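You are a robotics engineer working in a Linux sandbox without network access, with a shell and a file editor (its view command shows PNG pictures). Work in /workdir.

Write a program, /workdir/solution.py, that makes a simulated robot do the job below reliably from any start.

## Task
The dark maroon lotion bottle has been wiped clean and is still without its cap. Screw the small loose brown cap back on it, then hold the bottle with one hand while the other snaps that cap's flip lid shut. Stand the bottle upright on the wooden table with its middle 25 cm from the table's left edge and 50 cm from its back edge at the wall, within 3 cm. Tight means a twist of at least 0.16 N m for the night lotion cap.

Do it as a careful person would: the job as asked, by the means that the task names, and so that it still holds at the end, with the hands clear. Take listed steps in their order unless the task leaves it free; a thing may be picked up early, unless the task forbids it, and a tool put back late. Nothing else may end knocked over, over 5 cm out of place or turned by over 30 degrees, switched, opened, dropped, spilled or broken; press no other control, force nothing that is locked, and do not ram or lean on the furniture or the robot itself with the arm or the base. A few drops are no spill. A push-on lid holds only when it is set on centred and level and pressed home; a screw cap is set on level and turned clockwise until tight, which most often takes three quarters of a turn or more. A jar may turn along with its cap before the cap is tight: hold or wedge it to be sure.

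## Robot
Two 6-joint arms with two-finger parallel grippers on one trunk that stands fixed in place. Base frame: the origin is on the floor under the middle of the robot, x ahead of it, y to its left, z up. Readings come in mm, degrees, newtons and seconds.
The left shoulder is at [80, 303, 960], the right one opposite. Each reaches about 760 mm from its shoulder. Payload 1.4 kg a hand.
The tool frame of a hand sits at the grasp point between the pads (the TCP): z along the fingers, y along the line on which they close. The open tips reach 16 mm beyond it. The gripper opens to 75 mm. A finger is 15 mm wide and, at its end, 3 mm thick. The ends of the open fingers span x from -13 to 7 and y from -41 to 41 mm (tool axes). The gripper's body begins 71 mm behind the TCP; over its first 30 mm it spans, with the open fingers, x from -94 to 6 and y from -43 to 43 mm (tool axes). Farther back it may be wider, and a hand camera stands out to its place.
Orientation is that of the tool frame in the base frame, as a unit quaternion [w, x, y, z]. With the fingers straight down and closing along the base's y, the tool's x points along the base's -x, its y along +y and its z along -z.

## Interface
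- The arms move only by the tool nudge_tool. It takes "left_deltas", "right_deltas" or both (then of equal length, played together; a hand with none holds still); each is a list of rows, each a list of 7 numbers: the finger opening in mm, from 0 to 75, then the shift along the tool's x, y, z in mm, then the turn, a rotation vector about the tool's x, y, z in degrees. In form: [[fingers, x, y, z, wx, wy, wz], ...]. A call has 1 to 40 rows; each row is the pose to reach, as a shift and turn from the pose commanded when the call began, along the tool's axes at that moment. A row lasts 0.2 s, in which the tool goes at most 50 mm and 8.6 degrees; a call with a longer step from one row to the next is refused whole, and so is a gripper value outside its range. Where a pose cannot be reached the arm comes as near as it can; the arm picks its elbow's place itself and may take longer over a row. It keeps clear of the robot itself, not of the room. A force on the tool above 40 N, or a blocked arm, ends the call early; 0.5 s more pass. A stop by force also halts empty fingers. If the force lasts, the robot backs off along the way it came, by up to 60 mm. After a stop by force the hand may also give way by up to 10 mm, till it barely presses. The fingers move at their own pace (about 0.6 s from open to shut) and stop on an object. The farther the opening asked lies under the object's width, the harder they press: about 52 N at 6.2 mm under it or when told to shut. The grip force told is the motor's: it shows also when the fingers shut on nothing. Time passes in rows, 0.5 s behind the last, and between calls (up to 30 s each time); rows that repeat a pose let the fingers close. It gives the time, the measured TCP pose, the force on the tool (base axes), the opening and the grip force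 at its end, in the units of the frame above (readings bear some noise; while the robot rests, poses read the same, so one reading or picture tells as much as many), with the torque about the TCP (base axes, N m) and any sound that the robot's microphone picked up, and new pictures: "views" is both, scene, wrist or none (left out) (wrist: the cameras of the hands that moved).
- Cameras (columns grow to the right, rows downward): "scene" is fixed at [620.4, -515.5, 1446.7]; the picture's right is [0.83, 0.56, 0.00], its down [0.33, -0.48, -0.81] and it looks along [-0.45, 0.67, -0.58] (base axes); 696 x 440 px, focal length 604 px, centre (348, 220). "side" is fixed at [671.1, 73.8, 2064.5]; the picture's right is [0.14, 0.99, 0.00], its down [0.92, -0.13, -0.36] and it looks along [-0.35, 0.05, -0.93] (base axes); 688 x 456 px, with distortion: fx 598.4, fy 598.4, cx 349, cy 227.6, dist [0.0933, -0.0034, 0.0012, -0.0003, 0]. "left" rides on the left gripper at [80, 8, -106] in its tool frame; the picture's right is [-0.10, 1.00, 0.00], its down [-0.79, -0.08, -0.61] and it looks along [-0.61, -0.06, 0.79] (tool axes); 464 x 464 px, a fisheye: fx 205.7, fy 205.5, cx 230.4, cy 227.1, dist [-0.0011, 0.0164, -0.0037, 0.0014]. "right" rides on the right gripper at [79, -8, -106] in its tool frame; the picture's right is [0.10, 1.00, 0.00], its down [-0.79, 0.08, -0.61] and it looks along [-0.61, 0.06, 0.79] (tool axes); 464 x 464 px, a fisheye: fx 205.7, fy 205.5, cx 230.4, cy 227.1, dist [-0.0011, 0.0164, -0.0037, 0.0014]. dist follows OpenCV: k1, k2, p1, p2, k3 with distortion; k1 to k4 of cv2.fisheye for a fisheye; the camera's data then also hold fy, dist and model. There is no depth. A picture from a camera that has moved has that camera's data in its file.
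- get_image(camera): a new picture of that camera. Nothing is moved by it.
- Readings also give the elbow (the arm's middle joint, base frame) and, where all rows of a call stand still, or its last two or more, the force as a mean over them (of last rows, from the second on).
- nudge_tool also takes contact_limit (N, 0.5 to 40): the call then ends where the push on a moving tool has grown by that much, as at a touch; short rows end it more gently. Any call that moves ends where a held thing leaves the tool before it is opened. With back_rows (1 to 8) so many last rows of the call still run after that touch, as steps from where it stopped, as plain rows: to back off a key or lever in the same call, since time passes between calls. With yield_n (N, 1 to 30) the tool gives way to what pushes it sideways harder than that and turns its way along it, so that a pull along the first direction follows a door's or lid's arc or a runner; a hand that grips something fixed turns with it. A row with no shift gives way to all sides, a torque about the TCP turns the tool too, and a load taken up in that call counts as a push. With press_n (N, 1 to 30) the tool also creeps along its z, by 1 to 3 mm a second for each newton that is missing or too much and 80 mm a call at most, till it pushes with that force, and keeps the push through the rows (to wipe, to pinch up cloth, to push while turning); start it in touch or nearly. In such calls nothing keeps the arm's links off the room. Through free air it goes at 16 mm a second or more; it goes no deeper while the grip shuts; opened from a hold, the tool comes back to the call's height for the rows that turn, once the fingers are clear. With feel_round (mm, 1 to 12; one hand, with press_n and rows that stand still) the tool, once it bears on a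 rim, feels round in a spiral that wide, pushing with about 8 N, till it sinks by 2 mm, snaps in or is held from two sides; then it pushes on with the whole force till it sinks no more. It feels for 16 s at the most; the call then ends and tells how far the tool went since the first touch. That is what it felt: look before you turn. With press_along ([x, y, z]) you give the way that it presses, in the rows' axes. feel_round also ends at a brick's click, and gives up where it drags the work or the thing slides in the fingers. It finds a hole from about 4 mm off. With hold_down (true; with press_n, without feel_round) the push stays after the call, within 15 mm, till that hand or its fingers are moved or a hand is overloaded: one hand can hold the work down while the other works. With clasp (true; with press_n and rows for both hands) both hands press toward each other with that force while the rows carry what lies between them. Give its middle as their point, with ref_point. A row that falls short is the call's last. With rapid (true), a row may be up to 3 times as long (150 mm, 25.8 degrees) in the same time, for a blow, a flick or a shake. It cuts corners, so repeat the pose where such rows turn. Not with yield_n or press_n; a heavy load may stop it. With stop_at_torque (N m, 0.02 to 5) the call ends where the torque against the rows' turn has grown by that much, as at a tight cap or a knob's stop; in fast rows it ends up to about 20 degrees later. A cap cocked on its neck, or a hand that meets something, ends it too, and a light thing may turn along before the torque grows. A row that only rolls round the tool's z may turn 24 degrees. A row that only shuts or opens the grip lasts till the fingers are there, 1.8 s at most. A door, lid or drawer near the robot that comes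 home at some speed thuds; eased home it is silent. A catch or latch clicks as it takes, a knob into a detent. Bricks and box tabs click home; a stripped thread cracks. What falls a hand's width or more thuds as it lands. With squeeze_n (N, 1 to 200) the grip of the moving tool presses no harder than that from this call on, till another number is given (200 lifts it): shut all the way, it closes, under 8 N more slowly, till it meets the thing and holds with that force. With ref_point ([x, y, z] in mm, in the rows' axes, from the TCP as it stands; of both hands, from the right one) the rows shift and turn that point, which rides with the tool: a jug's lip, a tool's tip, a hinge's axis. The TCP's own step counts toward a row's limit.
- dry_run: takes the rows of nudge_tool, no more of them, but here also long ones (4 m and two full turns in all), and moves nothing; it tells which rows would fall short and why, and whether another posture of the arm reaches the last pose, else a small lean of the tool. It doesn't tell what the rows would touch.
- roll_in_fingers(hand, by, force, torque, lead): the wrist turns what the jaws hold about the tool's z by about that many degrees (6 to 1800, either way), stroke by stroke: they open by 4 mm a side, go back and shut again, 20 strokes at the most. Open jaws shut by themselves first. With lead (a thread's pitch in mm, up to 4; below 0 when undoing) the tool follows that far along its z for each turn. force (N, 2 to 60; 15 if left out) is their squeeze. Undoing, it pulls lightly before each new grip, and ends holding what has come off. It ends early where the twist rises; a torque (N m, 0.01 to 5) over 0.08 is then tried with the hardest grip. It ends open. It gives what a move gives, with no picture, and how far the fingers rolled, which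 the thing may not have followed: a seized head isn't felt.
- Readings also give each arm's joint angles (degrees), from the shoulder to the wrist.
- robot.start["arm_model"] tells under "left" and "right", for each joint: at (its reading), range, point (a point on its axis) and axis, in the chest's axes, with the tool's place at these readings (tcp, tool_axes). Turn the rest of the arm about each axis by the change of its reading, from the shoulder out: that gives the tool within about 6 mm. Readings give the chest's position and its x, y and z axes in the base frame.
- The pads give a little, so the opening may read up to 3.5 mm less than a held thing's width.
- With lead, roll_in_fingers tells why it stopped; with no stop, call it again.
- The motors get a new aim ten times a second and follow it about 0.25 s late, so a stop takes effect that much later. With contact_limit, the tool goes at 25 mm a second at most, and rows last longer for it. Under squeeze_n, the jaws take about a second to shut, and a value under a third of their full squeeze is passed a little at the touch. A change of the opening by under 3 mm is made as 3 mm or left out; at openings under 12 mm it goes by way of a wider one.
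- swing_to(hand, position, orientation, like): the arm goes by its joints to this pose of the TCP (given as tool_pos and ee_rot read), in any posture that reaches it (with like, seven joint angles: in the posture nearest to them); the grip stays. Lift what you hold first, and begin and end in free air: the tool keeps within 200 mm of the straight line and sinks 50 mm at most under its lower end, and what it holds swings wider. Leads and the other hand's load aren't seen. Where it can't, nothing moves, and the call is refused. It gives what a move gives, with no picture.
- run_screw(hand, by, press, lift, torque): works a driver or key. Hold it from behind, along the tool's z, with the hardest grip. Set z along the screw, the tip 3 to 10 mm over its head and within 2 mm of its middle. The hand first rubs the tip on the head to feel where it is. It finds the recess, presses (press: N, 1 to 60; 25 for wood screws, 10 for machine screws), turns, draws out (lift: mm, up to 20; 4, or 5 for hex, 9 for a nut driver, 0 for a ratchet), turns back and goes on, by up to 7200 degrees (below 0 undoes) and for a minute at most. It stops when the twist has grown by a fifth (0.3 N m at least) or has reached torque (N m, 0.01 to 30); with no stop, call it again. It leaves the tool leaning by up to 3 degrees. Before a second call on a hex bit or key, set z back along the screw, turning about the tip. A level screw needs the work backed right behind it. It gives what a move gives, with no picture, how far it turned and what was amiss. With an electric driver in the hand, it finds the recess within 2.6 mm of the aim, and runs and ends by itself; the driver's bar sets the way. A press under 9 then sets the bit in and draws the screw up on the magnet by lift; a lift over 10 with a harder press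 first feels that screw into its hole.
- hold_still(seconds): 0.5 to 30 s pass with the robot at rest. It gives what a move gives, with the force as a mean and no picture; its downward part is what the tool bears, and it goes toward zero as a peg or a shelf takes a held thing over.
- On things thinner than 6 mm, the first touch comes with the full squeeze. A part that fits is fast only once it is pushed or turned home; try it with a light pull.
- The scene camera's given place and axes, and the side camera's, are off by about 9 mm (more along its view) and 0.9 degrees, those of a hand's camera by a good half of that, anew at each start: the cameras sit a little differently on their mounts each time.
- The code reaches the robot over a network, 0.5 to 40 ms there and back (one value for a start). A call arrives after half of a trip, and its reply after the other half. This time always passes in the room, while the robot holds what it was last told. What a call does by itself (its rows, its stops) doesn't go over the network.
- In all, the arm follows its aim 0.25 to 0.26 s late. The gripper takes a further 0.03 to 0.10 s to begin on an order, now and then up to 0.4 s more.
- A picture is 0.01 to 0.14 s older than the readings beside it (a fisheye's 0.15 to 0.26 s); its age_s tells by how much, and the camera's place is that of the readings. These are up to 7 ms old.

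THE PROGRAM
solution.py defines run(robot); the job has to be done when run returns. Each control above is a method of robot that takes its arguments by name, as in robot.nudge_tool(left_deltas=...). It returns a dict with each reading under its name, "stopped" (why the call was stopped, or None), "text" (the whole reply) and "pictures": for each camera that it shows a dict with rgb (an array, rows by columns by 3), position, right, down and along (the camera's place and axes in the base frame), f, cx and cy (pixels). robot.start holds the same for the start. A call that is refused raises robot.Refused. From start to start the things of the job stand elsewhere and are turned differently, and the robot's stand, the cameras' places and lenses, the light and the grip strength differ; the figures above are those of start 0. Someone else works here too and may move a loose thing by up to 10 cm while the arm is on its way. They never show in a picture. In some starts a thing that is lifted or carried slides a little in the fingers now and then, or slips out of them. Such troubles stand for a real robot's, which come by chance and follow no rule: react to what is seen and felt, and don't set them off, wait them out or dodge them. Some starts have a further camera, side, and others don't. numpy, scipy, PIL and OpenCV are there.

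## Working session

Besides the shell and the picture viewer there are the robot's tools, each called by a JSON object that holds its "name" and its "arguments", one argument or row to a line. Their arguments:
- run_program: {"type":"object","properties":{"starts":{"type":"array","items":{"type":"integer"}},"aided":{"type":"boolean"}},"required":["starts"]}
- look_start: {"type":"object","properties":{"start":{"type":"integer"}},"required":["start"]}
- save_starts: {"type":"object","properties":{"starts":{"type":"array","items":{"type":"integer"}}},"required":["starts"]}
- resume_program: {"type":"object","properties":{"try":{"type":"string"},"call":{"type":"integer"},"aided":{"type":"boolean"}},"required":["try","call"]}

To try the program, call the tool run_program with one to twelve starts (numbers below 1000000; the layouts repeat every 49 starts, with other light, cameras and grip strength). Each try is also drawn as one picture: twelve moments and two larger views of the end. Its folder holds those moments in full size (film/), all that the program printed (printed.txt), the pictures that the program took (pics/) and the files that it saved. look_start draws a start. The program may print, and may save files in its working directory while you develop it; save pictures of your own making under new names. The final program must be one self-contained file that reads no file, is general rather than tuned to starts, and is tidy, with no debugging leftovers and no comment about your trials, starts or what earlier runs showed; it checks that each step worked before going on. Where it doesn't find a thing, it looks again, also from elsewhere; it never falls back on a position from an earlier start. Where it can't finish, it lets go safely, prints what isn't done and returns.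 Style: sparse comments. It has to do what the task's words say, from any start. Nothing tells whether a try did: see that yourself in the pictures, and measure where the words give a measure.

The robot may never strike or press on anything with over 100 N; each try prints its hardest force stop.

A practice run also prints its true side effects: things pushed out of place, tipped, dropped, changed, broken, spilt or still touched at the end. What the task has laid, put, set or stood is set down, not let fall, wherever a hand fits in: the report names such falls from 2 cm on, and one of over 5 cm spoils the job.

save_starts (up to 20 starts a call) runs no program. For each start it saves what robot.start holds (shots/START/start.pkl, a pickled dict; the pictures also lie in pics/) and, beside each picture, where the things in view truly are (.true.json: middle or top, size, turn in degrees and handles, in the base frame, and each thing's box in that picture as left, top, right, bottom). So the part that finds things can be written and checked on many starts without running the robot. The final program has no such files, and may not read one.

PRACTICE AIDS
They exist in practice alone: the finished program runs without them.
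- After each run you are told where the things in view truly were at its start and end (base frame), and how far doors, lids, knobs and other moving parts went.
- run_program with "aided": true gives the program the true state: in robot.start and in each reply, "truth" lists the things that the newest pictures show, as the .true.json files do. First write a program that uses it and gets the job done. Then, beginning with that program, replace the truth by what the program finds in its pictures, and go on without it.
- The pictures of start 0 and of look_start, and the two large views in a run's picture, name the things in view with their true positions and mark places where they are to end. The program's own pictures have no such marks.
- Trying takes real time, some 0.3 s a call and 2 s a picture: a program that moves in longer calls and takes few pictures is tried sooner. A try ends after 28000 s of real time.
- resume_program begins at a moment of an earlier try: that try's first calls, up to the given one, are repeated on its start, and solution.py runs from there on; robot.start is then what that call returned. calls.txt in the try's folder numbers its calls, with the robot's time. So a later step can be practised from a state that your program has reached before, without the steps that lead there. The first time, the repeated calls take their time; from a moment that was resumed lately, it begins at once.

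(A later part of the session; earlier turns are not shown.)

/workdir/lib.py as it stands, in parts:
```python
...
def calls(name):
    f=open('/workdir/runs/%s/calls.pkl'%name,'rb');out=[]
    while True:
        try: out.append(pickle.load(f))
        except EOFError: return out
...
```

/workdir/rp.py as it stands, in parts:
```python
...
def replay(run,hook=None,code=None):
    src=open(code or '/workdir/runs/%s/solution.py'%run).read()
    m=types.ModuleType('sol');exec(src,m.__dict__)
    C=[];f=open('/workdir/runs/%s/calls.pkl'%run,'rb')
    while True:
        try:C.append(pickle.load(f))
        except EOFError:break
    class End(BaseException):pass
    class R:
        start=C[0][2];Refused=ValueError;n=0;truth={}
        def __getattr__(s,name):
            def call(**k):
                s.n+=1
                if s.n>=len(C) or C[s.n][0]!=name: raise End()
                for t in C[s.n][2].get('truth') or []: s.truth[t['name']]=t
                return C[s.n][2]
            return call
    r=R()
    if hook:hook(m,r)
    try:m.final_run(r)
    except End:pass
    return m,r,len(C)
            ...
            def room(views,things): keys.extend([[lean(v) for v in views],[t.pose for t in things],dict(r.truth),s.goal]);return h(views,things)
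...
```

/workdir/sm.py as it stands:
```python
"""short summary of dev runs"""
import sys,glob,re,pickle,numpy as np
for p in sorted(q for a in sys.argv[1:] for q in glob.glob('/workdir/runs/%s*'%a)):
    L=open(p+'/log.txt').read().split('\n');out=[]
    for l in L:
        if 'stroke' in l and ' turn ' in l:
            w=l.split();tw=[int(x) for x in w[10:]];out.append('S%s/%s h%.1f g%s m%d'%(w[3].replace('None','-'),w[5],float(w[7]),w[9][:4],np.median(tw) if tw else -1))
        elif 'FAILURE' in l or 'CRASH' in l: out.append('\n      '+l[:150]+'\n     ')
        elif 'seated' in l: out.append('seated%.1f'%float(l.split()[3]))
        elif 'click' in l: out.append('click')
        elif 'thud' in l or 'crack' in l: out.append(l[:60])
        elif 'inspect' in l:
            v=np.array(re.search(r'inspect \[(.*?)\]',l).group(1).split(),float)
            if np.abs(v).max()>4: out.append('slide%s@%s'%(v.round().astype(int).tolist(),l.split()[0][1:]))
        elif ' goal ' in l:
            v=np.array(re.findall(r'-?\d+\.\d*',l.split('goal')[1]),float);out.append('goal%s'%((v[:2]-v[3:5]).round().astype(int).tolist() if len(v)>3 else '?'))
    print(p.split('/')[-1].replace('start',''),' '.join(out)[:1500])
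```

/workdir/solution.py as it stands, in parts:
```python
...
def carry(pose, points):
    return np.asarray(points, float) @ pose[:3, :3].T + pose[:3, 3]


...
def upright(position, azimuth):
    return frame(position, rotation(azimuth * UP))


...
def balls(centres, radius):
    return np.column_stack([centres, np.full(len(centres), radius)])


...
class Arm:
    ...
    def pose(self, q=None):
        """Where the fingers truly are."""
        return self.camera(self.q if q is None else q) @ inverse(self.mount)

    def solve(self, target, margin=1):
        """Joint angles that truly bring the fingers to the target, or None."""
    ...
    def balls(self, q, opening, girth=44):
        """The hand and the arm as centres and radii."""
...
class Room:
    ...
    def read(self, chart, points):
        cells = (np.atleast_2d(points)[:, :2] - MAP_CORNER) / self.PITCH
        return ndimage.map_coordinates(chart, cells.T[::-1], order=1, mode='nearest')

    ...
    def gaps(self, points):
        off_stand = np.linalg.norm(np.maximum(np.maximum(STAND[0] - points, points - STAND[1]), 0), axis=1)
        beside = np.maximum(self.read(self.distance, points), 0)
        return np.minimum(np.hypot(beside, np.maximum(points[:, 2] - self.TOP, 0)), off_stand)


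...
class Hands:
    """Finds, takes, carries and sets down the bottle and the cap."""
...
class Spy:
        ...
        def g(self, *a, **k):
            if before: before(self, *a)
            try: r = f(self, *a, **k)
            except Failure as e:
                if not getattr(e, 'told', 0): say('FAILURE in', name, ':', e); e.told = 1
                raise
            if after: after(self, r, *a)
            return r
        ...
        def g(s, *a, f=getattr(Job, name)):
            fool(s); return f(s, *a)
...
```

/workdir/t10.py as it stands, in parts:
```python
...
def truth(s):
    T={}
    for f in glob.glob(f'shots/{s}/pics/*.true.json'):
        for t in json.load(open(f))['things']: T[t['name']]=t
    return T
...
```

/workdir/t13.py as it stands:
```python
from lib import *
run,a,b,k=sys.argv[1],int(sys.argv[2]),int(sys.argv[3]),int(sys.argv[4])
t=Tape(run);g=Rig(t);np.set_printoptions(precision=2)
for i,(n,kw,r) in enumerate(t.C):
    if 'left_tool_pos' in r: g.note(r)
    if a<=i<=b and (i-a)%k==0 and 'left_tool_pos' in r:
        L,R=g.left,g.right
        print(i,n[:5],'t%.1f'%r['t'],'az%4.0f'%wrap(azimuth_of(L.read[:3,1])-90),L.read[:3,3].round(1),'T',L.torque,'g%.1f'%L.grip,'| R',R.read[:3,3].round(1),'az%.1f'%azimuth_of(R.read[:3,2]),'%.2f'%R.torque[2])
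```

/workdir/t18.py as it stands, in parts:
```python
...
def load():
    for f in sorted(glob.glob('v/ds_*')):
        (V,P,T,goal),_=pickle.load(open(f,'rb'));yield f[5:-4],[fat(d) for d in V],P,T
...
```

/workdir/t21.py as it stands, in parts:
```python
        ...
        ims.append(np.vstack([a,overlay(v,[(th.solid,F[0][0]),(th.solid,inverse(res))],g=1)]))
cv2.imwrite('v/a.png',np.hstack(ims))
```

{"name": "run_program", "arguments": {
  "starts": [144,145,146,147,104,105,160,161],
  "aided": true
}}

```text
start 144: the program ran to its end; ended at 393 s after 322 calls; force stops 0; side effects: none; picture: runs/028_start144/film.png
truly, at the start (base frame, mm): night lotion bottle middle [446.0, -88.0, 815.0], turned 77.0 degrees; night lotion flip lid middle [427.0, 50.0, 783.0], turned to 100.0 degrees (shut 0.0, open 150.0); wooden table top [547.0, -230.0, 750.0], turned -90.0 degrees; night lotion cap middle [406.0, 50.0, 759.0], turned -90.0 degrees; crumpled wet wipe middle [594.0, -276.0, 762.0], its own corners [[528.0, -237.0, 778.0], [560.0, -313.0, 753.0], [630.0, -330.0, 770.0], [619.0, -233.0, 753.0]], 54% lying open; dish cloth middle [543.0, -692.0, 751.0], its own corners [[448.0, -593.0, 751.0], [443.0, -781.0, 751.0], [631.0, -788.0, 751.0], [637.0, -600.0, 751.0]], 100% lying open
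truly, at the end (base frame, mm): night lotion bottle middle [559.0, 153.0, 815.0], turned 155.0 degrees; night lotion flip lid middle [559.0, 153.0, 893.0], turned to -0.0 degrees (shut 0.0, open 150.0); wooden table top [547.0, -230.0, 750.0], turned -90.0 degrees; night lotion cap middle [559.0, 153.0, 881.0], turned -38.0 degrees; crumpled wet wipe middle [594.0, -276.0, 762.0], its own corners [[528.0, -237.0, 778.0], [560.0, -313.0, 753.0], [630.0, -330.0, 770.0], [619.0, -233.0, 753.0]], 54% lying open; fresh wet wipe middle [639.0, -391.0, 760.0], its own corners [[564.0, -373.0, 760.0], [564.0, -410.0, 760.0], [714.0, -410.0, 760.0], [714.0, -372.0, 760.0]], 65% lying open; pack of wet wipes middle [640.0, -392.0, 759.0]; plastic basket middle [673.0, -344.0, 788.0], turned -90.0 degrees
truly, parts that move: night lotion flip lid turns from 0 (shut) to 150 (open) degrees: 100 at the start, -0 to 101.1 on the way, -0 at the end; elbow rub flip lid turns from 0 (shut) to 150 (open) degrees: -0 at the start, -0 to -0 on the way, -0 at the end; hand lotion flip lid turns from 0 (shut) to 150 (open) degrees: -0 at the start, -0 to -0 on the way, -0 at the end; foot talc flip lid turns from 0 (shut) to 150 (open) degrees: -0 at the start, -0 to -0 on the way, -0 at the end
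Trouble: the bottle has moved
Trouble: the bottle has moved
Trouble: the left arm was stopped: stopped in row 14 (left hand): the held thing left the tool; the commanded pose is now the measured one
Done.

start 145: the program ran to its end; ended at 461 s after 370 calls; force stops 0; side effects: none; picture: runs/028_start145/film.png
truly, at the start (base frame, mm): night lotion bottle middle [599.0, -72.0, 815.0], turned -102.0 degrees; night lotion flip lid middle [472.0, 50.0, 783.0], turned to 100.0 degrees (shut 0.0, open 150.0); wooden table top [497.0, -230.0, 750.0], turned -90.0 degrees; night lotion cap middle [451.0, 50.0, 759.0], turned -90.0 degrees; crumpled wet wipe middle [544.0, -276.0, 762.0], its own corners [[478.0, -237.0, 778.0], [510.0, -313.0, 753.0], [580.0, -330.0, 770.0], [569.0, -233.0, 753.0]], 54% lying open
truly, at the end (base frame, mm): night lotion bottle middle [504.0, 156.0, 815.0], turned 160.0 degrees; night lotion flip lid middle [504.0, 155.0, 893.0], turned to -0.0 degrees (shut 0.0, open 150.0); wooden table top [497.0, -230.0, 750.0], turned -90.0 degrees; night lotion cap middle [504.0, 156.0, 880.0], turned -34.0 degrees; crumpled wet wipe middle [564.0, -266.0, 762.0], its own corners [[499.0, -224.0, 778.0], [529.0, -302.0, 753.0], [598.0, -322.0, 771.0], [591.0, -225.0, 754.0]], 54% lying open; fresh wet wipe middle [603.0, -384.0, 760.0], its own corners [[528.0, -364.0, 760.0], [527.0, -401.0, 760.0], [677.0, -405.0, 760.0], [678.0, -368.0, 760.0]], 66% lying open; pack of wet wipes middle [605.0, -384.0, 759.0]; plastic basket middle [641.0, -338.0, 788.0], turned -92.0 degrees; dish cloth middle [493.0, -692.0, 751.0], its own corners [[398.0, -593.0, 751.0], [393.0, -781.0, 751.0], [581.0, -788.0,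 751.0], [587.0, -600.0, 751.0]], 100% lying open
truly, parts that move: night lotion flip lid turns from 0 (shut) to 150 (open) degrees: 100 at the start, -0 to 103.7 on the way, -0 at the end; elbow rub flip lid turns from 0 (shut) to 150 (open) degrees: -0 at the start, -0 to -0 on the way, -0 at the end; hand lotion flip lid turns from 0 (shut) to 150 (open) degrees: -0 at the start, -0 to -0 on the way, -0 at the end; foot talc flip lid turns from 0 (shut) to 150 (open) degrees: -0 at the start, -0 to -0 on the way, -0 at the end
Trouble: the cap has moved
Trouble: the bottle has moved
Trouble: the right arm was stopped: stopped in row 5 (right hand): the held thing left the tool; the commanded pose is now the measured one
Trouble: the cap has moved
Trouble: the left arm was stopped: stopped in row 13 (left hand): the held thing left the tool; the commanded pose is now the measured one
Done.

start 146: the program ran to its end; ended at 366 s after 309 calls; force stops 0; side effects: none; picture: runs/028_start146/film.png
truly, at the start (base frame, mm): night lotion bottle middle [526.0, -8.0, 815.0], turned -54.0 degrees; night lotion flip lid middle [371.0, 83.0, 783.0], turned to 100.0 degrees (shut 0.0, open 150.0); wooden table top [548.0, -280.0, 750.0], turned -90.0 degrees; night lotion cap middle [350.0, 83.0, 759.0], turned -90.0 degrees; crumpled wet wipe middle [594.0, -326.0, 762.0], its own corners [[528.0, -287.0, 778.0], [560.0, -363.0, 753.0], [630.0, -380.0, 770.0], [619.0, -283.0, 753.0]], 54% lying open
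truly, at the end (base frame, mm): night lotion bottle middle [556.0, 102.0, 815.0], turned -26.0 degrees; night lotion flip lid middle [556.0, 101.0, 893.0], turned to -0.0 degrees (shut 0.0, open 150.0); wooden table top [548.0, -280.0, 750.0], turned -90.0 degrees; crumpled wet wipe middle [594.0, -326.0, 762.0], its own corners [[528.0, -287.0, 778.0], [560.0, -363.0, 753.0], [630.0, -380.0, 770.0], [619.0, -283.0, 753.0]], 54% lying open; night lotion cap middle [556.0, 102.0, 880.0], turned -40.0 degrees; fresh wet wipe middle [640.0, -441.0, 760.0], its own corners [[564.0, -422.0, 760.0], [565.0, -460.0, 760.0], [715.0, -460.0, 760.0], [714.0, -422.0, 760.0]], 65% lying open; pack of wet wipes middle [640.0, -442.0, 759.0]; plastic basket middle [673.0, -393.0, 788.0], turned -90.0 degrees
truly, parts that move: night lotion flip lid turns from 0 (shut) to 150 (open) degrees: 100 at the start, -0 to 100.4 on the way, -0 at the end; elbow rub flip lid turns from 0 (shut) to 150 (open) degrees: -0 at the start, -0 to -0 on the way, -0 at the end; hand lotion flip lid turns from 0 (shut) to 150 (open) degrees: -0 at the start, -0 to -0 on the way, -0 at the end; foot talc flip lid turns from 0 (shut) to 150 (open) degrees: -0 at the start, -0 to -0 on the way, -0 at the end
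Trouble: the cap has moved
Trouble: the bottle has moved
Done.

start 147: the program ran to its end; ended at 358 s after 310 calls; force stops 0; side effects: none; picture: runs/028_start147/film.png
truly, at the start (base frame, mm): night lotion bottle middle [422.0, 16.0, 815.0], turned 22.0 degrees; night lotion flip lid middle [228.0, 158.0, 783.0], turned to 100.0 degrees (shut 0.0, open 150.0); wooden table top [585.0, 118.0, 750.0], turned -45.0 degrees; night lotion cap middle [214.0, 143.0, 759.0], turned -45.0 degrees; elbow rub flip lid middle [517.0, 476.0, 893.0], turned to -0.0 degrees (shut 0.0, open 150.0); elbow rub cap middle [518.0, 477.0, 880.0], turned -49.0 degrees; elbow rub bottle middle [518.0, 477.0, 815.0], turned -49.0 degrees; hand lotion flip lid middle [585.0, 430.0, 880.0], turned to -0.0 degrees (shut 0.0, open 150.0); hand lotion cap middle [585.0, 431.0, 868.0], turned -45.0 degrees; hand lotion bottle middle [585.0, 431.0, 809.0], turned -45.0 degrees; foot talc flip lid middle [644.0, 384.0, 862.0], turned to -0.0 degrees (shut 0.0, open 150.0); foot talc cap middle [644.0, 384.0, 849.0], turned -48.0 degrees; foot talc bottle middle [644.0, 384.0, 800.0], turned -48.0 degrees
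truly, at the end (base frame, mm): night lotion bottle middle [314.0, 390.0, 815.0], turned -21.0 degrees; night lotion flip lid middle [314.0, 390.0, 893.0], turned to -0.0 degrees (shut 0.0, open 150.0); wooden table top [585.0, 118.0, 750.0], turned -45.0 degrees; night lotion cap middle [314.0, 390.0, 880.0], turned -36.0 degrees; elbow rub flip lid middle [517.0, 476.0, 893.0], turned to -0.0 degrees (shut 0.0, open 150.0); elbow rub cap middle [518.0, 477.0, 880.0], turned -49.0 degrees; elbow rub bottle middle [518.0, 477.0, 815.0], turned -49.0 degrees; hand lotion flip lid middle [585.0, 430.0, 880.0], turned to -0.0 degrees (shut 0.0, open 150.0); hand lotion cap middle [585.0, 431.0, 868.0], turned -45.0 degrees; hand lotion bottle middle [585.0, 431.0, 809.0], turned -45.0 degrees; foot talc flip lid middle [644.0, 384.0, 862.0], turned to -0.0 degrees (shut 0.0, open 150.0); foot talc cap middle [644.0, 384.0, 849.0], turned -48.0 degrees; foot talc bottle middle [644.0, 384.0, 800.0], turned -48.0 degrees
truly, parts that move: night lotion flip lid turns from 0 (shut) to 150 (open) degrees: 100 at the start, -0 to 100.4 on the way, -0 at the end; elbow rub flip lid turns from 0 (shut) to 150 (open) degrees: -0 at the start, -0 to -0 on the way, -0 at the end; hand lotion flip lid turns from 0 (shut) to 150 (open) degrees: -0 at the start, -0 to -0 on the way, -0 at the end; foot talc flip lid turns from 0 (shut) to 150 (open) degrees: -0 at the start, -0 to -0 on the way, -0 at the end
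Trouble: the bottle has moved
Done.

start 104: the program ran to its end; ended at 364 s after 311 calls; force stops 0; side effects: none; picture: runs/028_start104/film.png
truly, at the start (base frame, mm): night lotion bottle middle [401.0, -21.0, 815.0], turned 141.0 degrees; night lotion flip lid middle [371.0, 94.0, 783.0], turned to 100.0 degrees (shut 0.0, open 150.0); wooden table top [548.0, -330.0, 750.0], turned -90.0 degrees; night lotion cap middle [350.0, 94.0, 759.0], turned -90.0 degrees
truly, at the end (base frame, mm): night lotion bottle middle [547.0, 52.0, 815.0], turned 154.0 degrees; night lotion flip lid middle [547.0, 52.0, 893.0], turned to -0.0 degrees (shut 0.0, open 150.0); wooden table top [548.0, -330.0, 750.0], turned -90.0 degrees; crumpled wet wipe middle [594.0, -376.0, 762.0], its own corners [[528.0, -337.0, 778.0], [560.0, -413.0, 753.0], [630.0, -430.0, 770.0], [619.0, -333.0, 753.0]], 54% lying open; fresh wet wipe middle [640.0, -491.0, 760.0], its own corners [[564.0, -472.0, 760.0], [565.0, -510.0, 760.0], [715.0, -510.0, 760.0], [714.0, -472.0, 760.0]], 65% lying open; pack of wet wipes middle [640.0, -492.0, 759.0]; plastic basket middle [673.0, -443.0, 788.0], turned -90.0 degrees; night lotion cap middle [547.0, 52.0, 880.0], turned -38.0 degrees
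truly, parts that move: night lotion flip lid turns from 0 (shut) to 150 (open) degrees: 100 at the start, -0 to 100.4 on the way, -0 at the end; elbow rub flip lid turns from 0 (shut) to 150 (open) degrees: -0 at the start, -0 to -0 on the way, -0 at the end; hand lotion flip lid turns from 0 (shut) to 150 (open) degrees: -0 at the start, -0 to -0 on the way, -0 at the end; foot talc flip lid turns from 0 (shut) to 150 (open) degrees: -0 at the start, -0 to -0 on the way, -0 at the end
Trouble: the bottle has moved
Trouble: the bottle has moved
Done.

start 105: the program ran to its end; ended at 375 s after 315 calls; force stops 0; side effects: none; picture: runs/028_start105/film.png
truly, at the start (base frame, mm): night lotion bottle middle [670.0, -96.0, 815.0], turned 73.0 degrees; night lotion flip lid middle [489.0, 0.0, 783.0], turned to 100.0 degrees (shut 0.0, open 150.0); wooden table top [547.0, -280.0, 750.0], turned -90.0 degrees; night lotion cap middle [468.0, 0.0, 759.0], turned -90.0 degrees
truly, at the end (base frame, mm): night lotion bottle middle [556.0, 102.0, 815.0], turned -27.0 degrees; night lotion flip lid middle [556.0, 102.0, 893.0], turned to -0.0 degrees (shut 0.0, open 150.0); wooden table top [547.0, -280.0, 750.0], turned -90.0 degrees; crumpled wet wipe middle [594.0, -326.0, 762.0], its own corners [[528.0, -287.0, 778.0], [560.0, -363.0, 753.0], [630.0, -380.0, 770.0], [619.0, -283.0, 753.0]], 54% lying open; night lotion cap middle [556.0, 102.0, 880.0], turned -41.0 degrees; fresh wet wipe middle [639.0, -441.0, 760.0], its own corners [[564.0, -423.0, 760.0], [564.0, -460.0, 760.0], [714.0, -460.0, 760.0], [714.0, -422.0, 760.0]], 65% lying open; pack of wet wipes middle [640.0, -442.0, 759.0]; plastic basket middle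 [673.0, -394.0, 788.0], turned -90.0 degrees
truly, parts that move: night lotion flip lid turns from 0 (shut) to 150 (open) degrees: 100 at the start, -0 to 100.4 on the way, -0 at the end; elbow rub flip lid turns from 0 (shut) to 150 (open) degrees: -0 at the start, -0 to -0 on the way, -0 at the end; hand lotion flip lid turns from 0 (shut) to 150 (open) degrees: -0 at the start, -0 to -0 on the way, -0 at the end; foot talc flip lid turns from 0 (shut) to 150 (open) degrees: -0 at the start, -0 to -0 on the way, -0 at the end
Trouble: the cap has moved
Trouble: the cap has moved
Done.

start 160: the program ran to its end; ended at 424 s after 363 calls; force stops 0; side effects: none; picture: runs/028_start160/film.png
truly, at the start (base frame, mm): night lotion bottle middle [632.0, 13.0, 815.0], turned 140.0 degrees; night lotion flip lid middle [550.0, -132.0, 783.0], turned to 100.0 degrees (shut 0.0, open 150.0); elbow rub flip lid middle [529.0, 298.0, 893.0], turned to -0.0 degrees (shut 0.0, open 150.0); elbow rub cap middle [529.0, 298.0, 880.0], turned -4.0 degrees; elbow rub bottle middle [529.0, 298.0, 815.0], turned -4.0 degrees; night lotion cap middle [550.0, -153.0, 759.0], turned 0.0 degrees; hand lotion flip lid middle [609.0, 313.0, 880.0], turned to -0.0 degrees (shut 0.0, open 150.0); hand lotion cap middle [609.0, 313.0, 868.0], turned 0.0 degrees; hand lotion bottle middle [609.0, 313.0, 809.0], turned 0.0 degrees; foot talc flip lid middle [684.0, 321.0, 862.0], turned to -0.0 degrees (shut 0.0, open 150.0); foot talc cap middle [684.0, 321.0, 849.0], turned -3.0 degrees
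truly, at the end (base frame, mm): night lotion bottle middle [447.0, 200.0, 815.0], turned 159.0 degrees; night lotion flip lid middle [447.0, 199.0, 893.0], turned to -0.0 degrees (shut 0.0, open 150.0); night lotion cap middle [447.0, 200.0, 880.0], turned -39.0 degrees; elbow rub flip lid middle [529.0, 298.0, 893.0], turned to -0.0 degrees (shut 0.0, open 150.0); elbow rub cap middle [529.0, 298.0, 880.0], turned -4.0 degrees; elbow rub bottle middle [529.0, 298.0, 815.0], turned -4.0 degrees; hand lotion flip lid middle [609.0, 313.0, 880.0], turned to -0.0 degrees (shut 0.0, open 150.0); hand lotion cap middle [609.0, 313.0, 868.0], turned 0.0 degrees; hand lotion bottle middle [609.0, 313.0, 809.0], turned 0.0 degrees; foot talc flip lid middle [684.0, 321.0, 862.0], turned to -0.0 degrees (shut 0.0, open 150.0); foot talc cap middle [684.0, 321.0, 849.0], turned -3.0 degrees
truly, parts that move: night lotion flip lid turns from 0 (shut) to 150 (open) degrees: 100 at the start, -0 to 100.4 on the way, -0 at the end; elbow rub flip lid turns from 0 (shut) to 150 (open) degrees: -0 at the start, -0 to -0 on the way, -0 at the end; hand lotion flip lid turns from 0 (shut) to 150 (open) degrees: -0 at the start, -0 to -0 on the way, -0 at the end; foot talc flip lid turns from 0 (shut) to 150 (open) degrees: -0 at the start, -0 to -0 on the way, -0 at the end
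Trouble: the bottle has moved
Done.

start 161: the program ran to its end; ended at 361 s after 316 calls; force stops 0; side effects: none; picture: runs/028_start161/film.png
truly, at the start (base frame, mm): night lotion bottle middle [430.0, -201.0, 815.0], turned -160.0 degrees; night lotion flip lid middle [343.0, 0.0, 783.0], turned to 100.0 degrees (shut 0.0, open 150.0); wooden table top [597.0, -280.0, 750.0], turned -90.0 degrees; night lotion cap middle [322.0, 0.0, 759.0], turned -90.0 degrees
truly, at the end (base frame, mm): night lotion bottle middle [603.0, 102.0, 815.0], turned 152.0 degrees; night lotion flip lid middle [602.0, 101.0, 893.0], turned to -0.0 degrees (shut 0.0, open 150.0); wooden table top [597.0, -280.0, 750.0], turned -90.0 degrees; crumpled wet wipe middle [644.0, -326.0, 762.0], its own corners [[578.0, -287.0, 778.0], [610.0, -363.0, 753.0], [680.0, -380.0, 770.0], [669.0, -283.0, 753.0]], 54% lying open; night lotion cap middle [603.0, 102.0, 880.0], turned -42.0 degrees
truly, parts that move: night lotion flip lid turns from 0 (shut) to 150 (open) degrees: 100 at the start, -0 to 100.4 on the way, -0 at the end; elbow rub flip lid turns from 0 (shut) to 150 (open) degrees: -0 at the start, -0 to -0 on the way, -0 at the end; hand lotion flip lid turns from 0 (shut) to 150 (open) degrees: -0 at the start, -0 to -0 on the way, -0 at the end; foot talc flip lid turns from 0 (shut) to 150 (open) degrees: -0 at the start, -0 to -0 on the way, -0 at the end
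Trouble: the cap has moved
Trouble: the cap has moved
Done.
```

```bash
cd /workdir && python3 sm.py 028 | grep -v '^ *$' | grep -v "has moved" | cut -c1-220; cut -c1-175 runs/028_start145/log.txt | grep -v "spot=" | head -90; python3 - <<'E'
import pickle
f=open('/workdir/runs/028_start145/calls.pkl','rb');n=0;last=None
while True:
    try:c=pickle.load(f)
    except EOFError:break
    for t in c[2].get('truth') or []:
        if t['name']=='plastic basket' and t['centre']!=last: last=t['centre'];print(n,last,t['yaw'])
    n+=1
E
```

```text
028_104 goal[-13, 3] 
      S-/52 h-6.7 g29.5 m8 seated-6.8 S-/182 h-7.3 g29.5 m7 S182/364 h-10.0 g29.0 m9 S4/368 h-10.3 g29.0 m49 click
028_105 goal[2, 8] 
      S-/52 h-5.8 g29.4 m7 seated-5.7 S-/182 h-5.2 g29.4 m6 S-/358 h-9.8 g29.2 m8 S8/366 h-10.3 g29.2 m35 click
028_144 goal[17, -4] 
      S-/52 h-5.7 g29.4 m8 seated-5.7 S-/182 h-6.2 g29.4 m7 S182/364 h-11.4 g29.2 m10 S4/368 h-9.4 g29.0 m48 
      [268 312] FAILURE in shut_lid : the left arm was stopped: stopped in row 14 (left hand): the held thing left the tool; the commanded pose is now the m
      click
028_145 goal[10, 4] 
      slide[-1, 1, -1, -9, 0, 2]@100 
      [102 141] FAILURE in bring : the right arm was stopped: stopped in row 5 (right hand): the held thing left the tool; the commanded pose is now the mea
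      S-/52 h-6.4 g29.4 m8 seated-6.5 S-/182 h-6.8 g29.4 m8 S184/366 h-12.7 g29.4 m8 S4/370 h-12.8 g29.4 m43 
      [317 384] FAILURE in shut_lid : the left arm was stopped: stopped in row 13 (left hand): the held thing left the tool; the commanded pose is now the m
      click slide[1, 0, 12, 0, -1, 0]@362
028_146 goal[8, 3] 
      S-/52 h-5.5 g29.5 m8 seated-5.5 S-/182 h-5.7 g29.5 m8 S184/366 h-9.9 g29.0 m10 S4/370 h-10.3 g29.0 m48 click
028_147 goal[0, 4] 
      S-/52 h-5.5 g29.6 m6 seated-5.5 S-/182 h-5.5 g29.6 m7 S184/366 h-10.2 g29.0 m8 S4/370 h-9.6 g29.0 m45 click
028_160 goal[-1, -4] 
      slide[1, 0, 21, 1, 1, 0]@159 S-/52 h-6.4 g29.4 m8 seated-6.3 S-/182 h-7.2 g29.4 m9 S-/366 h-10.2 g28.9 m9 S4/370 h-8.6 g28.7 m45 click
028_161 goal[-2, 3] 
      S-/52 h-6.9 g29.6 m7 seated-6.7 S-/182 h-6.5 g29.6 m7 S184/366 h-11.8 g29.2 m10 S4/370 h-9.9 g28.8 m49 click
[30 44] map le 0.89 ri 0.82 sc 0.97 si 1.00 le 0.76 le 0.74 le 0.84 ri 0.77 ri 0.76 ri 0.88 [4, 3]
[30 44]    search bottle 1.56
[30 44]    spot bottle 1.56 (605.2 -72.3 750.0 y78 t0.0) T(599 -72 750 y-102 t0)
[30 44]    search cap 1.83
[30 44]    spot cap 1.83 (455.8 49.9 750.0 y1 t0.0) T(451 50 750 y0 t0)
[30 44] goal [509.8 154.4 750. ] [500. 150. 750.]
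[30 44] work (405.0 90.0 750.0 y-20 t0.0)
[30 44] screw_cap
[30 44] ready_cap
[30 44] withdraw
[30 44] take left cap az0 p90 w29
[48 67]    inspect [ 0.3 -0.2 -1.9  0.1  0.2  0.5] g 29.40 (454.7 50.7 751.9 y0 t0.3) T(451 51 751 y0 t1)
[48 67]    grip 29.40 vs plan [ 1.3 -0.2 -0.4  0.2  0.3  0.5]
[48 67] bring left (450.0 230.0 750.0 y0 t0.0)
[54 74]    inspect [ 0.1  0.  -0.   0.   0.  -0.1] g 29.40 (447.7 232.6 768.0 y0 t0.1) T(446 231 766 y0 t1)
[56 76] let_go
[62 84] FOOL cap (451.9 229.3 750.0 y1 t0.0) -> (374.0 281.8 750.0 y31 t0.0)
[62 84] hold_bottle
[62 84] FOOL bottle (605.2 -72.3 750.0 y78 t0.0) -> (667.9 -90.5 750.0 y111 t0.0)
[62 84] take right bottle az-90 p32 w55
[67 89]    search bottle 0.29
[67 89]    spot bottle 0.29 (667.9 -90.5 750.0 y111 t0.0) T(599 -72 750 y-102 t0)
[67 89]    search cap 1.26
[67 89]    spot cap 1.26 (595.8 -68.8 750.0 y-56 t0.0) T(449 228 750 y0 t0)
[67 89] FAILURE in go : the cap has moved
[67 89] recover
[67 89] withdraw
[67 89] withdraw
[68 94] screw_cap
[68 94] ready_cap
[68 94] withdraw
[68 94] take right cap az15 p53u w29
[73 102]    search bottle 1.33
[73 102]    spot bottle 1.33 (604.6 -71.8 750.0 y78 t0.0) T(599 -72 750 y-102 t0)
[73 102] FAILURE in go : the bottle has moved
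[73 102] recover
[73 102] withdraw
[73 102] withdraw
[76 112] screw_cap
[76 112] ready_cap
[76 112] withdraw
[76 112] move_bottle_off
[76 112] take right bottle az0 p20 w34
[100 137]    inspect [-0.6  0.7 -0.8 -9.1  0.3  2.1] g 31.30 (605.3 -71.7 753.4 y76 t9.1) T(609 -74 749 y-102 t9)
[100 137]    grip 31.30 vs plan [  7.1   3.   28.1 -13.5  -2.3   3.1]
[100 137] bring right (526.8 6.0 750.0 y48 t0.0)
[102 141]    | stopped in row 5 (right hand): the held thing left the tool; the commanded pose is now the measured one
[102 141] FAILURE in bring : the right arm was stopped: stopped in row 5 (right hand): the held thing left the tool; the commanded pose is now the measured one
[102 141] recover
[102 141] withdraw
[102 141] withdraw
[107 150] find
[112 157]    search bottle 1.50
[112 157]    spot bottle 1.50 (626.7 -52.6 750.0 y8 t0.0) T(621 -53 750 y-173 t0)
[113 163] screw_cap
[113 163] ready_cap
[113 163] withdraw
[113 163] move_bottle_off
[113 163] take right bottle az0 p32 w34
[118 168]    search cap 1.74
[118 168]    spot cap 1.74 (457.7 229.7 750.0 y0 t0.0) T(449 228 750 y0 t0)
[118 168] FAILURE in go : the cap has moved
[118 168] recover
[118 168] withdraw
[118 168] withdraw
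[119 173] screw_cap
[119 173] ready_cap
[119 173] hold_bottle
[119 173] take right bottle az0 p45 w34
[138 190]    inspect [ 0.6  0.2 -1.9 -0.8  0.2  0.6] g 34.70 (625.5 -52.9 751.9 y8 t0.8) T(621 -54 750 y-173 t1)
[138 190]    grip 34.70 vs plan [-2.1  0.2 -3.6 -0.9  0.5 -0.7]
[138 190] bring right (405.0 90.0 750.0 y-20 t0.0)
[144 197]    inspect [ 0.1 -0.   2.   0.4 -0.2 -0.3] g 34.40 (401.9 92.8 766.4 y-19 t0.4) T(399 93 765 y159 t1)
[146 200] let_go
[152 209] take right bottle az0 p21u w34
[170 229]    inspect [ 0.9  0.  -1.4 -0.6  1.   0.2] g 34.70 (401.0 90.0 751.5 y-22 t1.2) T(397 90 750 y159 t1)
[170 229]    grip 34.70 vs plan [ 0.9 -0.1 -0.8 -0.5  1.1  1.5]
[170 229] take left cap az0 p90 w29
[188 243]    inspect [ 0.9 -0.4 -1.6  0.   0.4 -0.7] g 29.40 (451.3 227.0 751.6 y1 t0.4) T(449 226 750 y1 t1)
[188 243]    grip 29.40 vs plan [ 1.5 -0.4  0.4 -0.1  0.6  0.5]
[191 248] centre_cap
[193 249]    inspect [ 0.1  0.1  0.1  0.   0.1 -0. ] g 29.40 (454.1 175.0 901.1 y55 t0.9) T(452 176 899 y55 t2)
[196 252]    neck 1.25 (399.4 89.8 751.4 y-22 t0.0) T(397 89 750 y159 t0) cap (400.9 88.5 901.9 y55 t0.7) T(398 89 900 y55 t2)
[198 253]    inspect [ 0.2  0.  -0.   0.  -0.  -0. ] g 29.40 (400.8 88.3 901.9 y55 t0.7) T(398 89 900 y55 t2)
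[201 255]    neck 1.31 (400.0 89.3 751.3 y-22 t0.0) T(397 89 750 y159 t0) cap (400.9 88.6 885.9 y55 t0.3) T(398 90 884 y55 t1)
[205 258]    neck 1.28 (399.9 89.4 751.3 y-23 t0.0) T(397 89 750 y159 t0) cap (399.2 88.0 886.9 y55 t0.2) T(396 88 885 y55 t1)
[209 262]    neck 1.29 (400.4 90.0 751.2 y-23 t0.0) T(397 89 750 y159 t0) cap (399.9 89.8 881.3 y55 t0.1) T(397 90 879 y55 t1)
[220 273] stroke None turn 52 h -6.36 g 29.40 13 8 8 9 3 11 9 9 7 8
[222 274]    inspect [ 0.4  0.2  0.1  0.   0.1 -0.1] g 29.40 (397.7 88.7 874.7 y4 t0.6) T(396 90 874 y4 t1)
[222 274] seated -6.49 (397.7 88.7 874.7 y4 t0.6)
5 [623.0, -344.0, 788.0] -90.0
88 [627.0, -343.0, 788.0] -91.0
91 [634.0, -343.0, 788.0] -91.0
94 [635.0, -339.0, 798.0] -91.0
97 [641.0, -338.0, 788.0] -92.0
```

View /workdir/runs/028_start145/film.png

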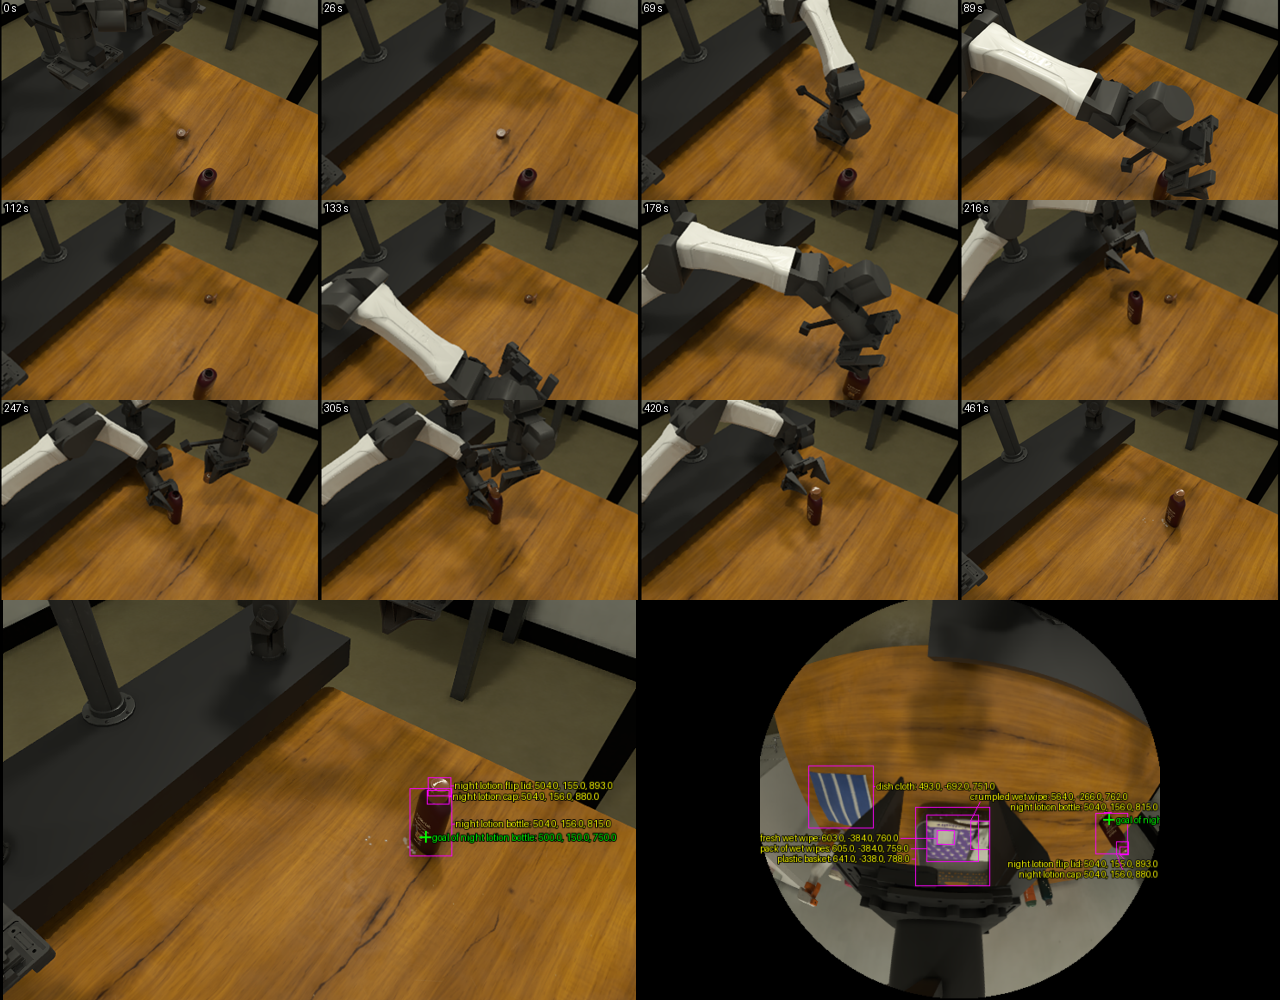

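```bash
cd /workdir && export OMP_NUM_THREADS=1 OPENBLAS_NUM_THREADS=1 && grep -A22 "shut_lid$" runs/028_start144/log.txt | head -24 | cut -c1-170; python3 t13.py 028_start144 262 285 1; cat > t30.py <<'E'
import rp,sys,numpy as np,cv2
np.set_printoptions(precision=1,suppress=True,linewidth=200)
class Stop(BaseException):pass
run,N=sys.argv[1],int(sys.argv[2])
def hook(m,r):
    f=m.Hands.close_in
    def ci(s,arm,th,g):
        if r.n>=N:
            q=arm.solve(th.pose@g.pose,-3);b=arm.balls(q,g.opening);gaps=s.room.gaps(b[:,:3])-b[:,3];k=gaps.argmin()
            print(r.n,'gap',gaps.min(),b[k],'caution',s.planner.caution)
            im=np.dstack([np.clip(s.room.distance+12,0,60)*4]*3).astype('uint8');im=cv2.resize(im,None,fx=6,fy=6,interpolation=0)
            px=lambda p:tuple(((p[:2]-m.MAP_CORNER)/8*6+3).astype(int))
            for p in b:
                if p[2]-p[3]<840: cv2.circle(im,px(p),int(max(1,p[3]*.75)),(0,0,255))
            t=r.truth['plastic basket'];print(t)
            c=m.carry(m.upright(t['centre'],t['yaw']),np.array([(1,1,0),(1,-1,0),(-1,-1,0),(-1,1,0)])*np.array(t['size'])/2)
            cv2.polylines(im,[np.array([px(p) for p in c])],True,(0,255,0));cv2.imwrite('v/a.png',im[:800]);raise Stop()
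        return f(s,arm,th,g)
    m.Hands.close_in=ci
import types
try:
    src=open('runs/%s/solution.py'%run).read()
    open('v/tmp.py','w').write(src+'''
def final_run(robot, _run=run, _f=final_run):
    global final_run
    final_run=_f; _run(robot)
''')
    import os;os.chdir('v');rp.replay(run,hook,'/workdir/v/tmp.py')
except Stop: pass
E
sed -i "s#'v/a.png'#'/workdir/v/a.png'#" t30.py; python3 t30.py 028_start145 77; rm -f v/calls.pkl
```

```text
[261 297] shut_lid
[261 297] hold_bottle
[264 304]    sight cap 1.09 (407.7 100.5 872.5 y58 t0.0) T(398 106 871 y56 t1)
[268 312]    | stopped in row 14 (left hand): the held thing left the tool; the commanded pose is now the measured one
[268 312] FAILURE in shut_lid : the left arm was stopped: stopped in row 14 (left hand): the held thing left the tool; the commanded pose is now the measured one
[268 312] recover
[268 312] withdraw
[273 322] shut_lid
[273 322] hold_bottle
[276 328]    sight cap 0.47 (405.0 93.1 872.5 y39 t0.0) T(398 102 871 y56 t1)
[281 338]    | heard: click
[282 339] carry_to_goal
[283 346] let_go
[288 352]    spot= bottle 1.46 (404.9 96.3 750.9 y155 t0.0) T(398 103 750 y159 t0)
[290 360] take left bottle az-180 p60 w34
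[295 364]    spot= bottle 1.48 (407.1 96.6 750.9 y157 t0.0) T(398 103 750 y159 t0)
[298 366]    spot= bottle 1.45 (406.3 97.2 750.9 y157 t0.0) T(398 103 750 y159 t0)
[301 368]    spot= bottle 1.46 (405.6 96.9 750.9 y157 t0.0) T(398 103 750 y159 t0)
[304 371]    spot= bottle 1.51 (405.2 97.2 750.9 y159 t0.0) T(398 103 750 y159 t0)
[308 375]    inspect [-0.1 -0.5  0.4  0.4 -0.2  1.2] g 34.50 (404.8 95.8 750.5 y158 t0.4) T(397 102 750 y159 t0)
[308 375]    grip 34.50 vs plan [ 0.7 -0.5 -1.1  0.3 -0.8 -0.7]
[308 375] bring left (566.9 145.7 750.0 y155 t0.0)
[314 381]    inspect [-1.  -0.   0.5 -0.2  0.7 -0.3] g 34.50 (564.7 147.8 769.7 y155 t1.0) T(556 153 765 y155 t3)
[316 384] let_go
262 nudge t302.9 az-125 [401.2 108.9 936.5] T [-0.02  0.06  0.06] g60.0 | R [394.9 102.3 829.5] az-19.9 0.01
263 hold_ t303.9 az-125 [401.1 108.9 936.5] T [0.04 0.04 0.02] g60.0 | R [394.9 102.3 829.5] az-19.9 -0.01
265 nudge t305.8 az-123 [423.3 147.  915.5] T [0.03 0.02 0.02] g60.0 | R [394.9 102.3 829.5] az-20.0 -0.01
266 nudge t306.7 az-123 [422.9 146.7 915.3] T [ 0.04 -0.01  0.01] g60.0 | R [394.9 102.3 829.5] az-20.0 0.05
267 nudge t308.2 az-123 [423.9 146.3 915.2] T [-0.04 -0.04  0.01] g11.7 | R [394.8 102.3 829.5] az-19.9 -0.05
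268 nudge t311.9 az-123 [402.8 110.8 915.2] T [ 0.04 -0.03 -0.01] g0.0 | R [394.7 100.2 829.4] az-20.2 -0.01
269 nudge t312.9 az-123 [402.7 110.6 915. ] T [ 0.1  -0.03  0.  ] g0.0 | R [394.7 100.2 829.4] az-20.2 -0.02
270 nudge t314.4 az-123 [402.6 110.4 915.1] T [ 0.02  0.02 -0.01] g55.2 | R [394.7 100.2 829.4] az-20.2 0.00
271 nudge t315.5 az-123 [403.  110.  945.9] T [ 0.03 -0.03  0.01] g55.2 | R [394.7 100.2 829.4] az-20.2 0.01
272 nudge t321.1 az  -0 [268.2 397.  963.7] T [-0.02 -0.01  0.01] g75.0 | R [394.6 100.1 829.4] az-20.1 -0.01
273 swing t321.8 az  -1 [267.9 397.3 965.6] T [-0.02 -0.03  0.01] g75.0 | R [394.6 100.1 829.4] az-20.1 -0.02
274 nudge t327.4 az-123 [400.  107.6 938.8] T [0.04 0.03 0.08] g60.0 | R [394.6 100.1 829.4] az-20.1 -0.01
275 hold_ t328.4 az-123 [400.  107.8 938.6] T [0.07 0.01 0.  ] g60.0 | R [394.6 100.1 829.4] az-20.2 -0.04
277 nudge t330.6 az-142 [430.5 130.3 913.5] T [ 0.   -0.07  0.04] g60.0 | R [394.6 100.1 829.4] az-20.2 -0.04
278 nudge t331.5 az-142 [430.1 130.1 913.2] T [ 0.   -0.02 -0.02] g60.0 | R [394.6 100.1 829.4] az-20.2 0.01
279 nudge t333.0 az-142 [430.1 130.1 913.2] T [0.   0.   0.02] g0.0 | R [394.6 100.1 829.4] az-20.2 0.01
280 nudge t336.6 az-142 [396.  100.4 915.1] T [-0.07  0.12 -0.05] g0.0 | R [394.6 100.1 829.4] az-20.2 -0.01
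281 nudge t338.1 az-142 [395.   99.1 909.9] T [-0.05  0.07 -0.07] g0.0 | R [394.7 100.1 829.3] az-20.2 0.02
282 nudge t339.2 az-142 [393.6  99.1 925.5] T [ 0.04 -0.06  0.05] g0.0 | R [394.6 100.1 829.4] az-20.2 -0.02
283 nudge t346.2 az  -1 [266.6 398.5 968.3] T [ 0.    0.05 -0.05] g75.0 | R [394.6 100.  829.4] az-20.2 0.00
284 nudge t347.1 az  -1 [266.5 398.5 968.3] T [ 0.01  0.03 -0.06] g75.0 | R [394.4  97.5 829.8] az-20.6 0.02
285 nudge t348.5 az  -1 [266.4 398.5 968.3] T [-0.03  0.03 -0.03] g75.0 | R [394.4  98.  829.6] az-20.4 0.00
Trouble: the cap has moved
Trouble: the bottle has moved
84 gap 4.783426098465887 [ 598.1 -231.7  793.9    0. ] caution 1
{'name': 'plastic basket', 'centre': [623.0, -344.0, 788.0], 'size': [264.0, 351.0, 77.0], 'yaw': -90.0, 'tilt': 0, 'foot_top_z': [750.0, 827.0]}
```

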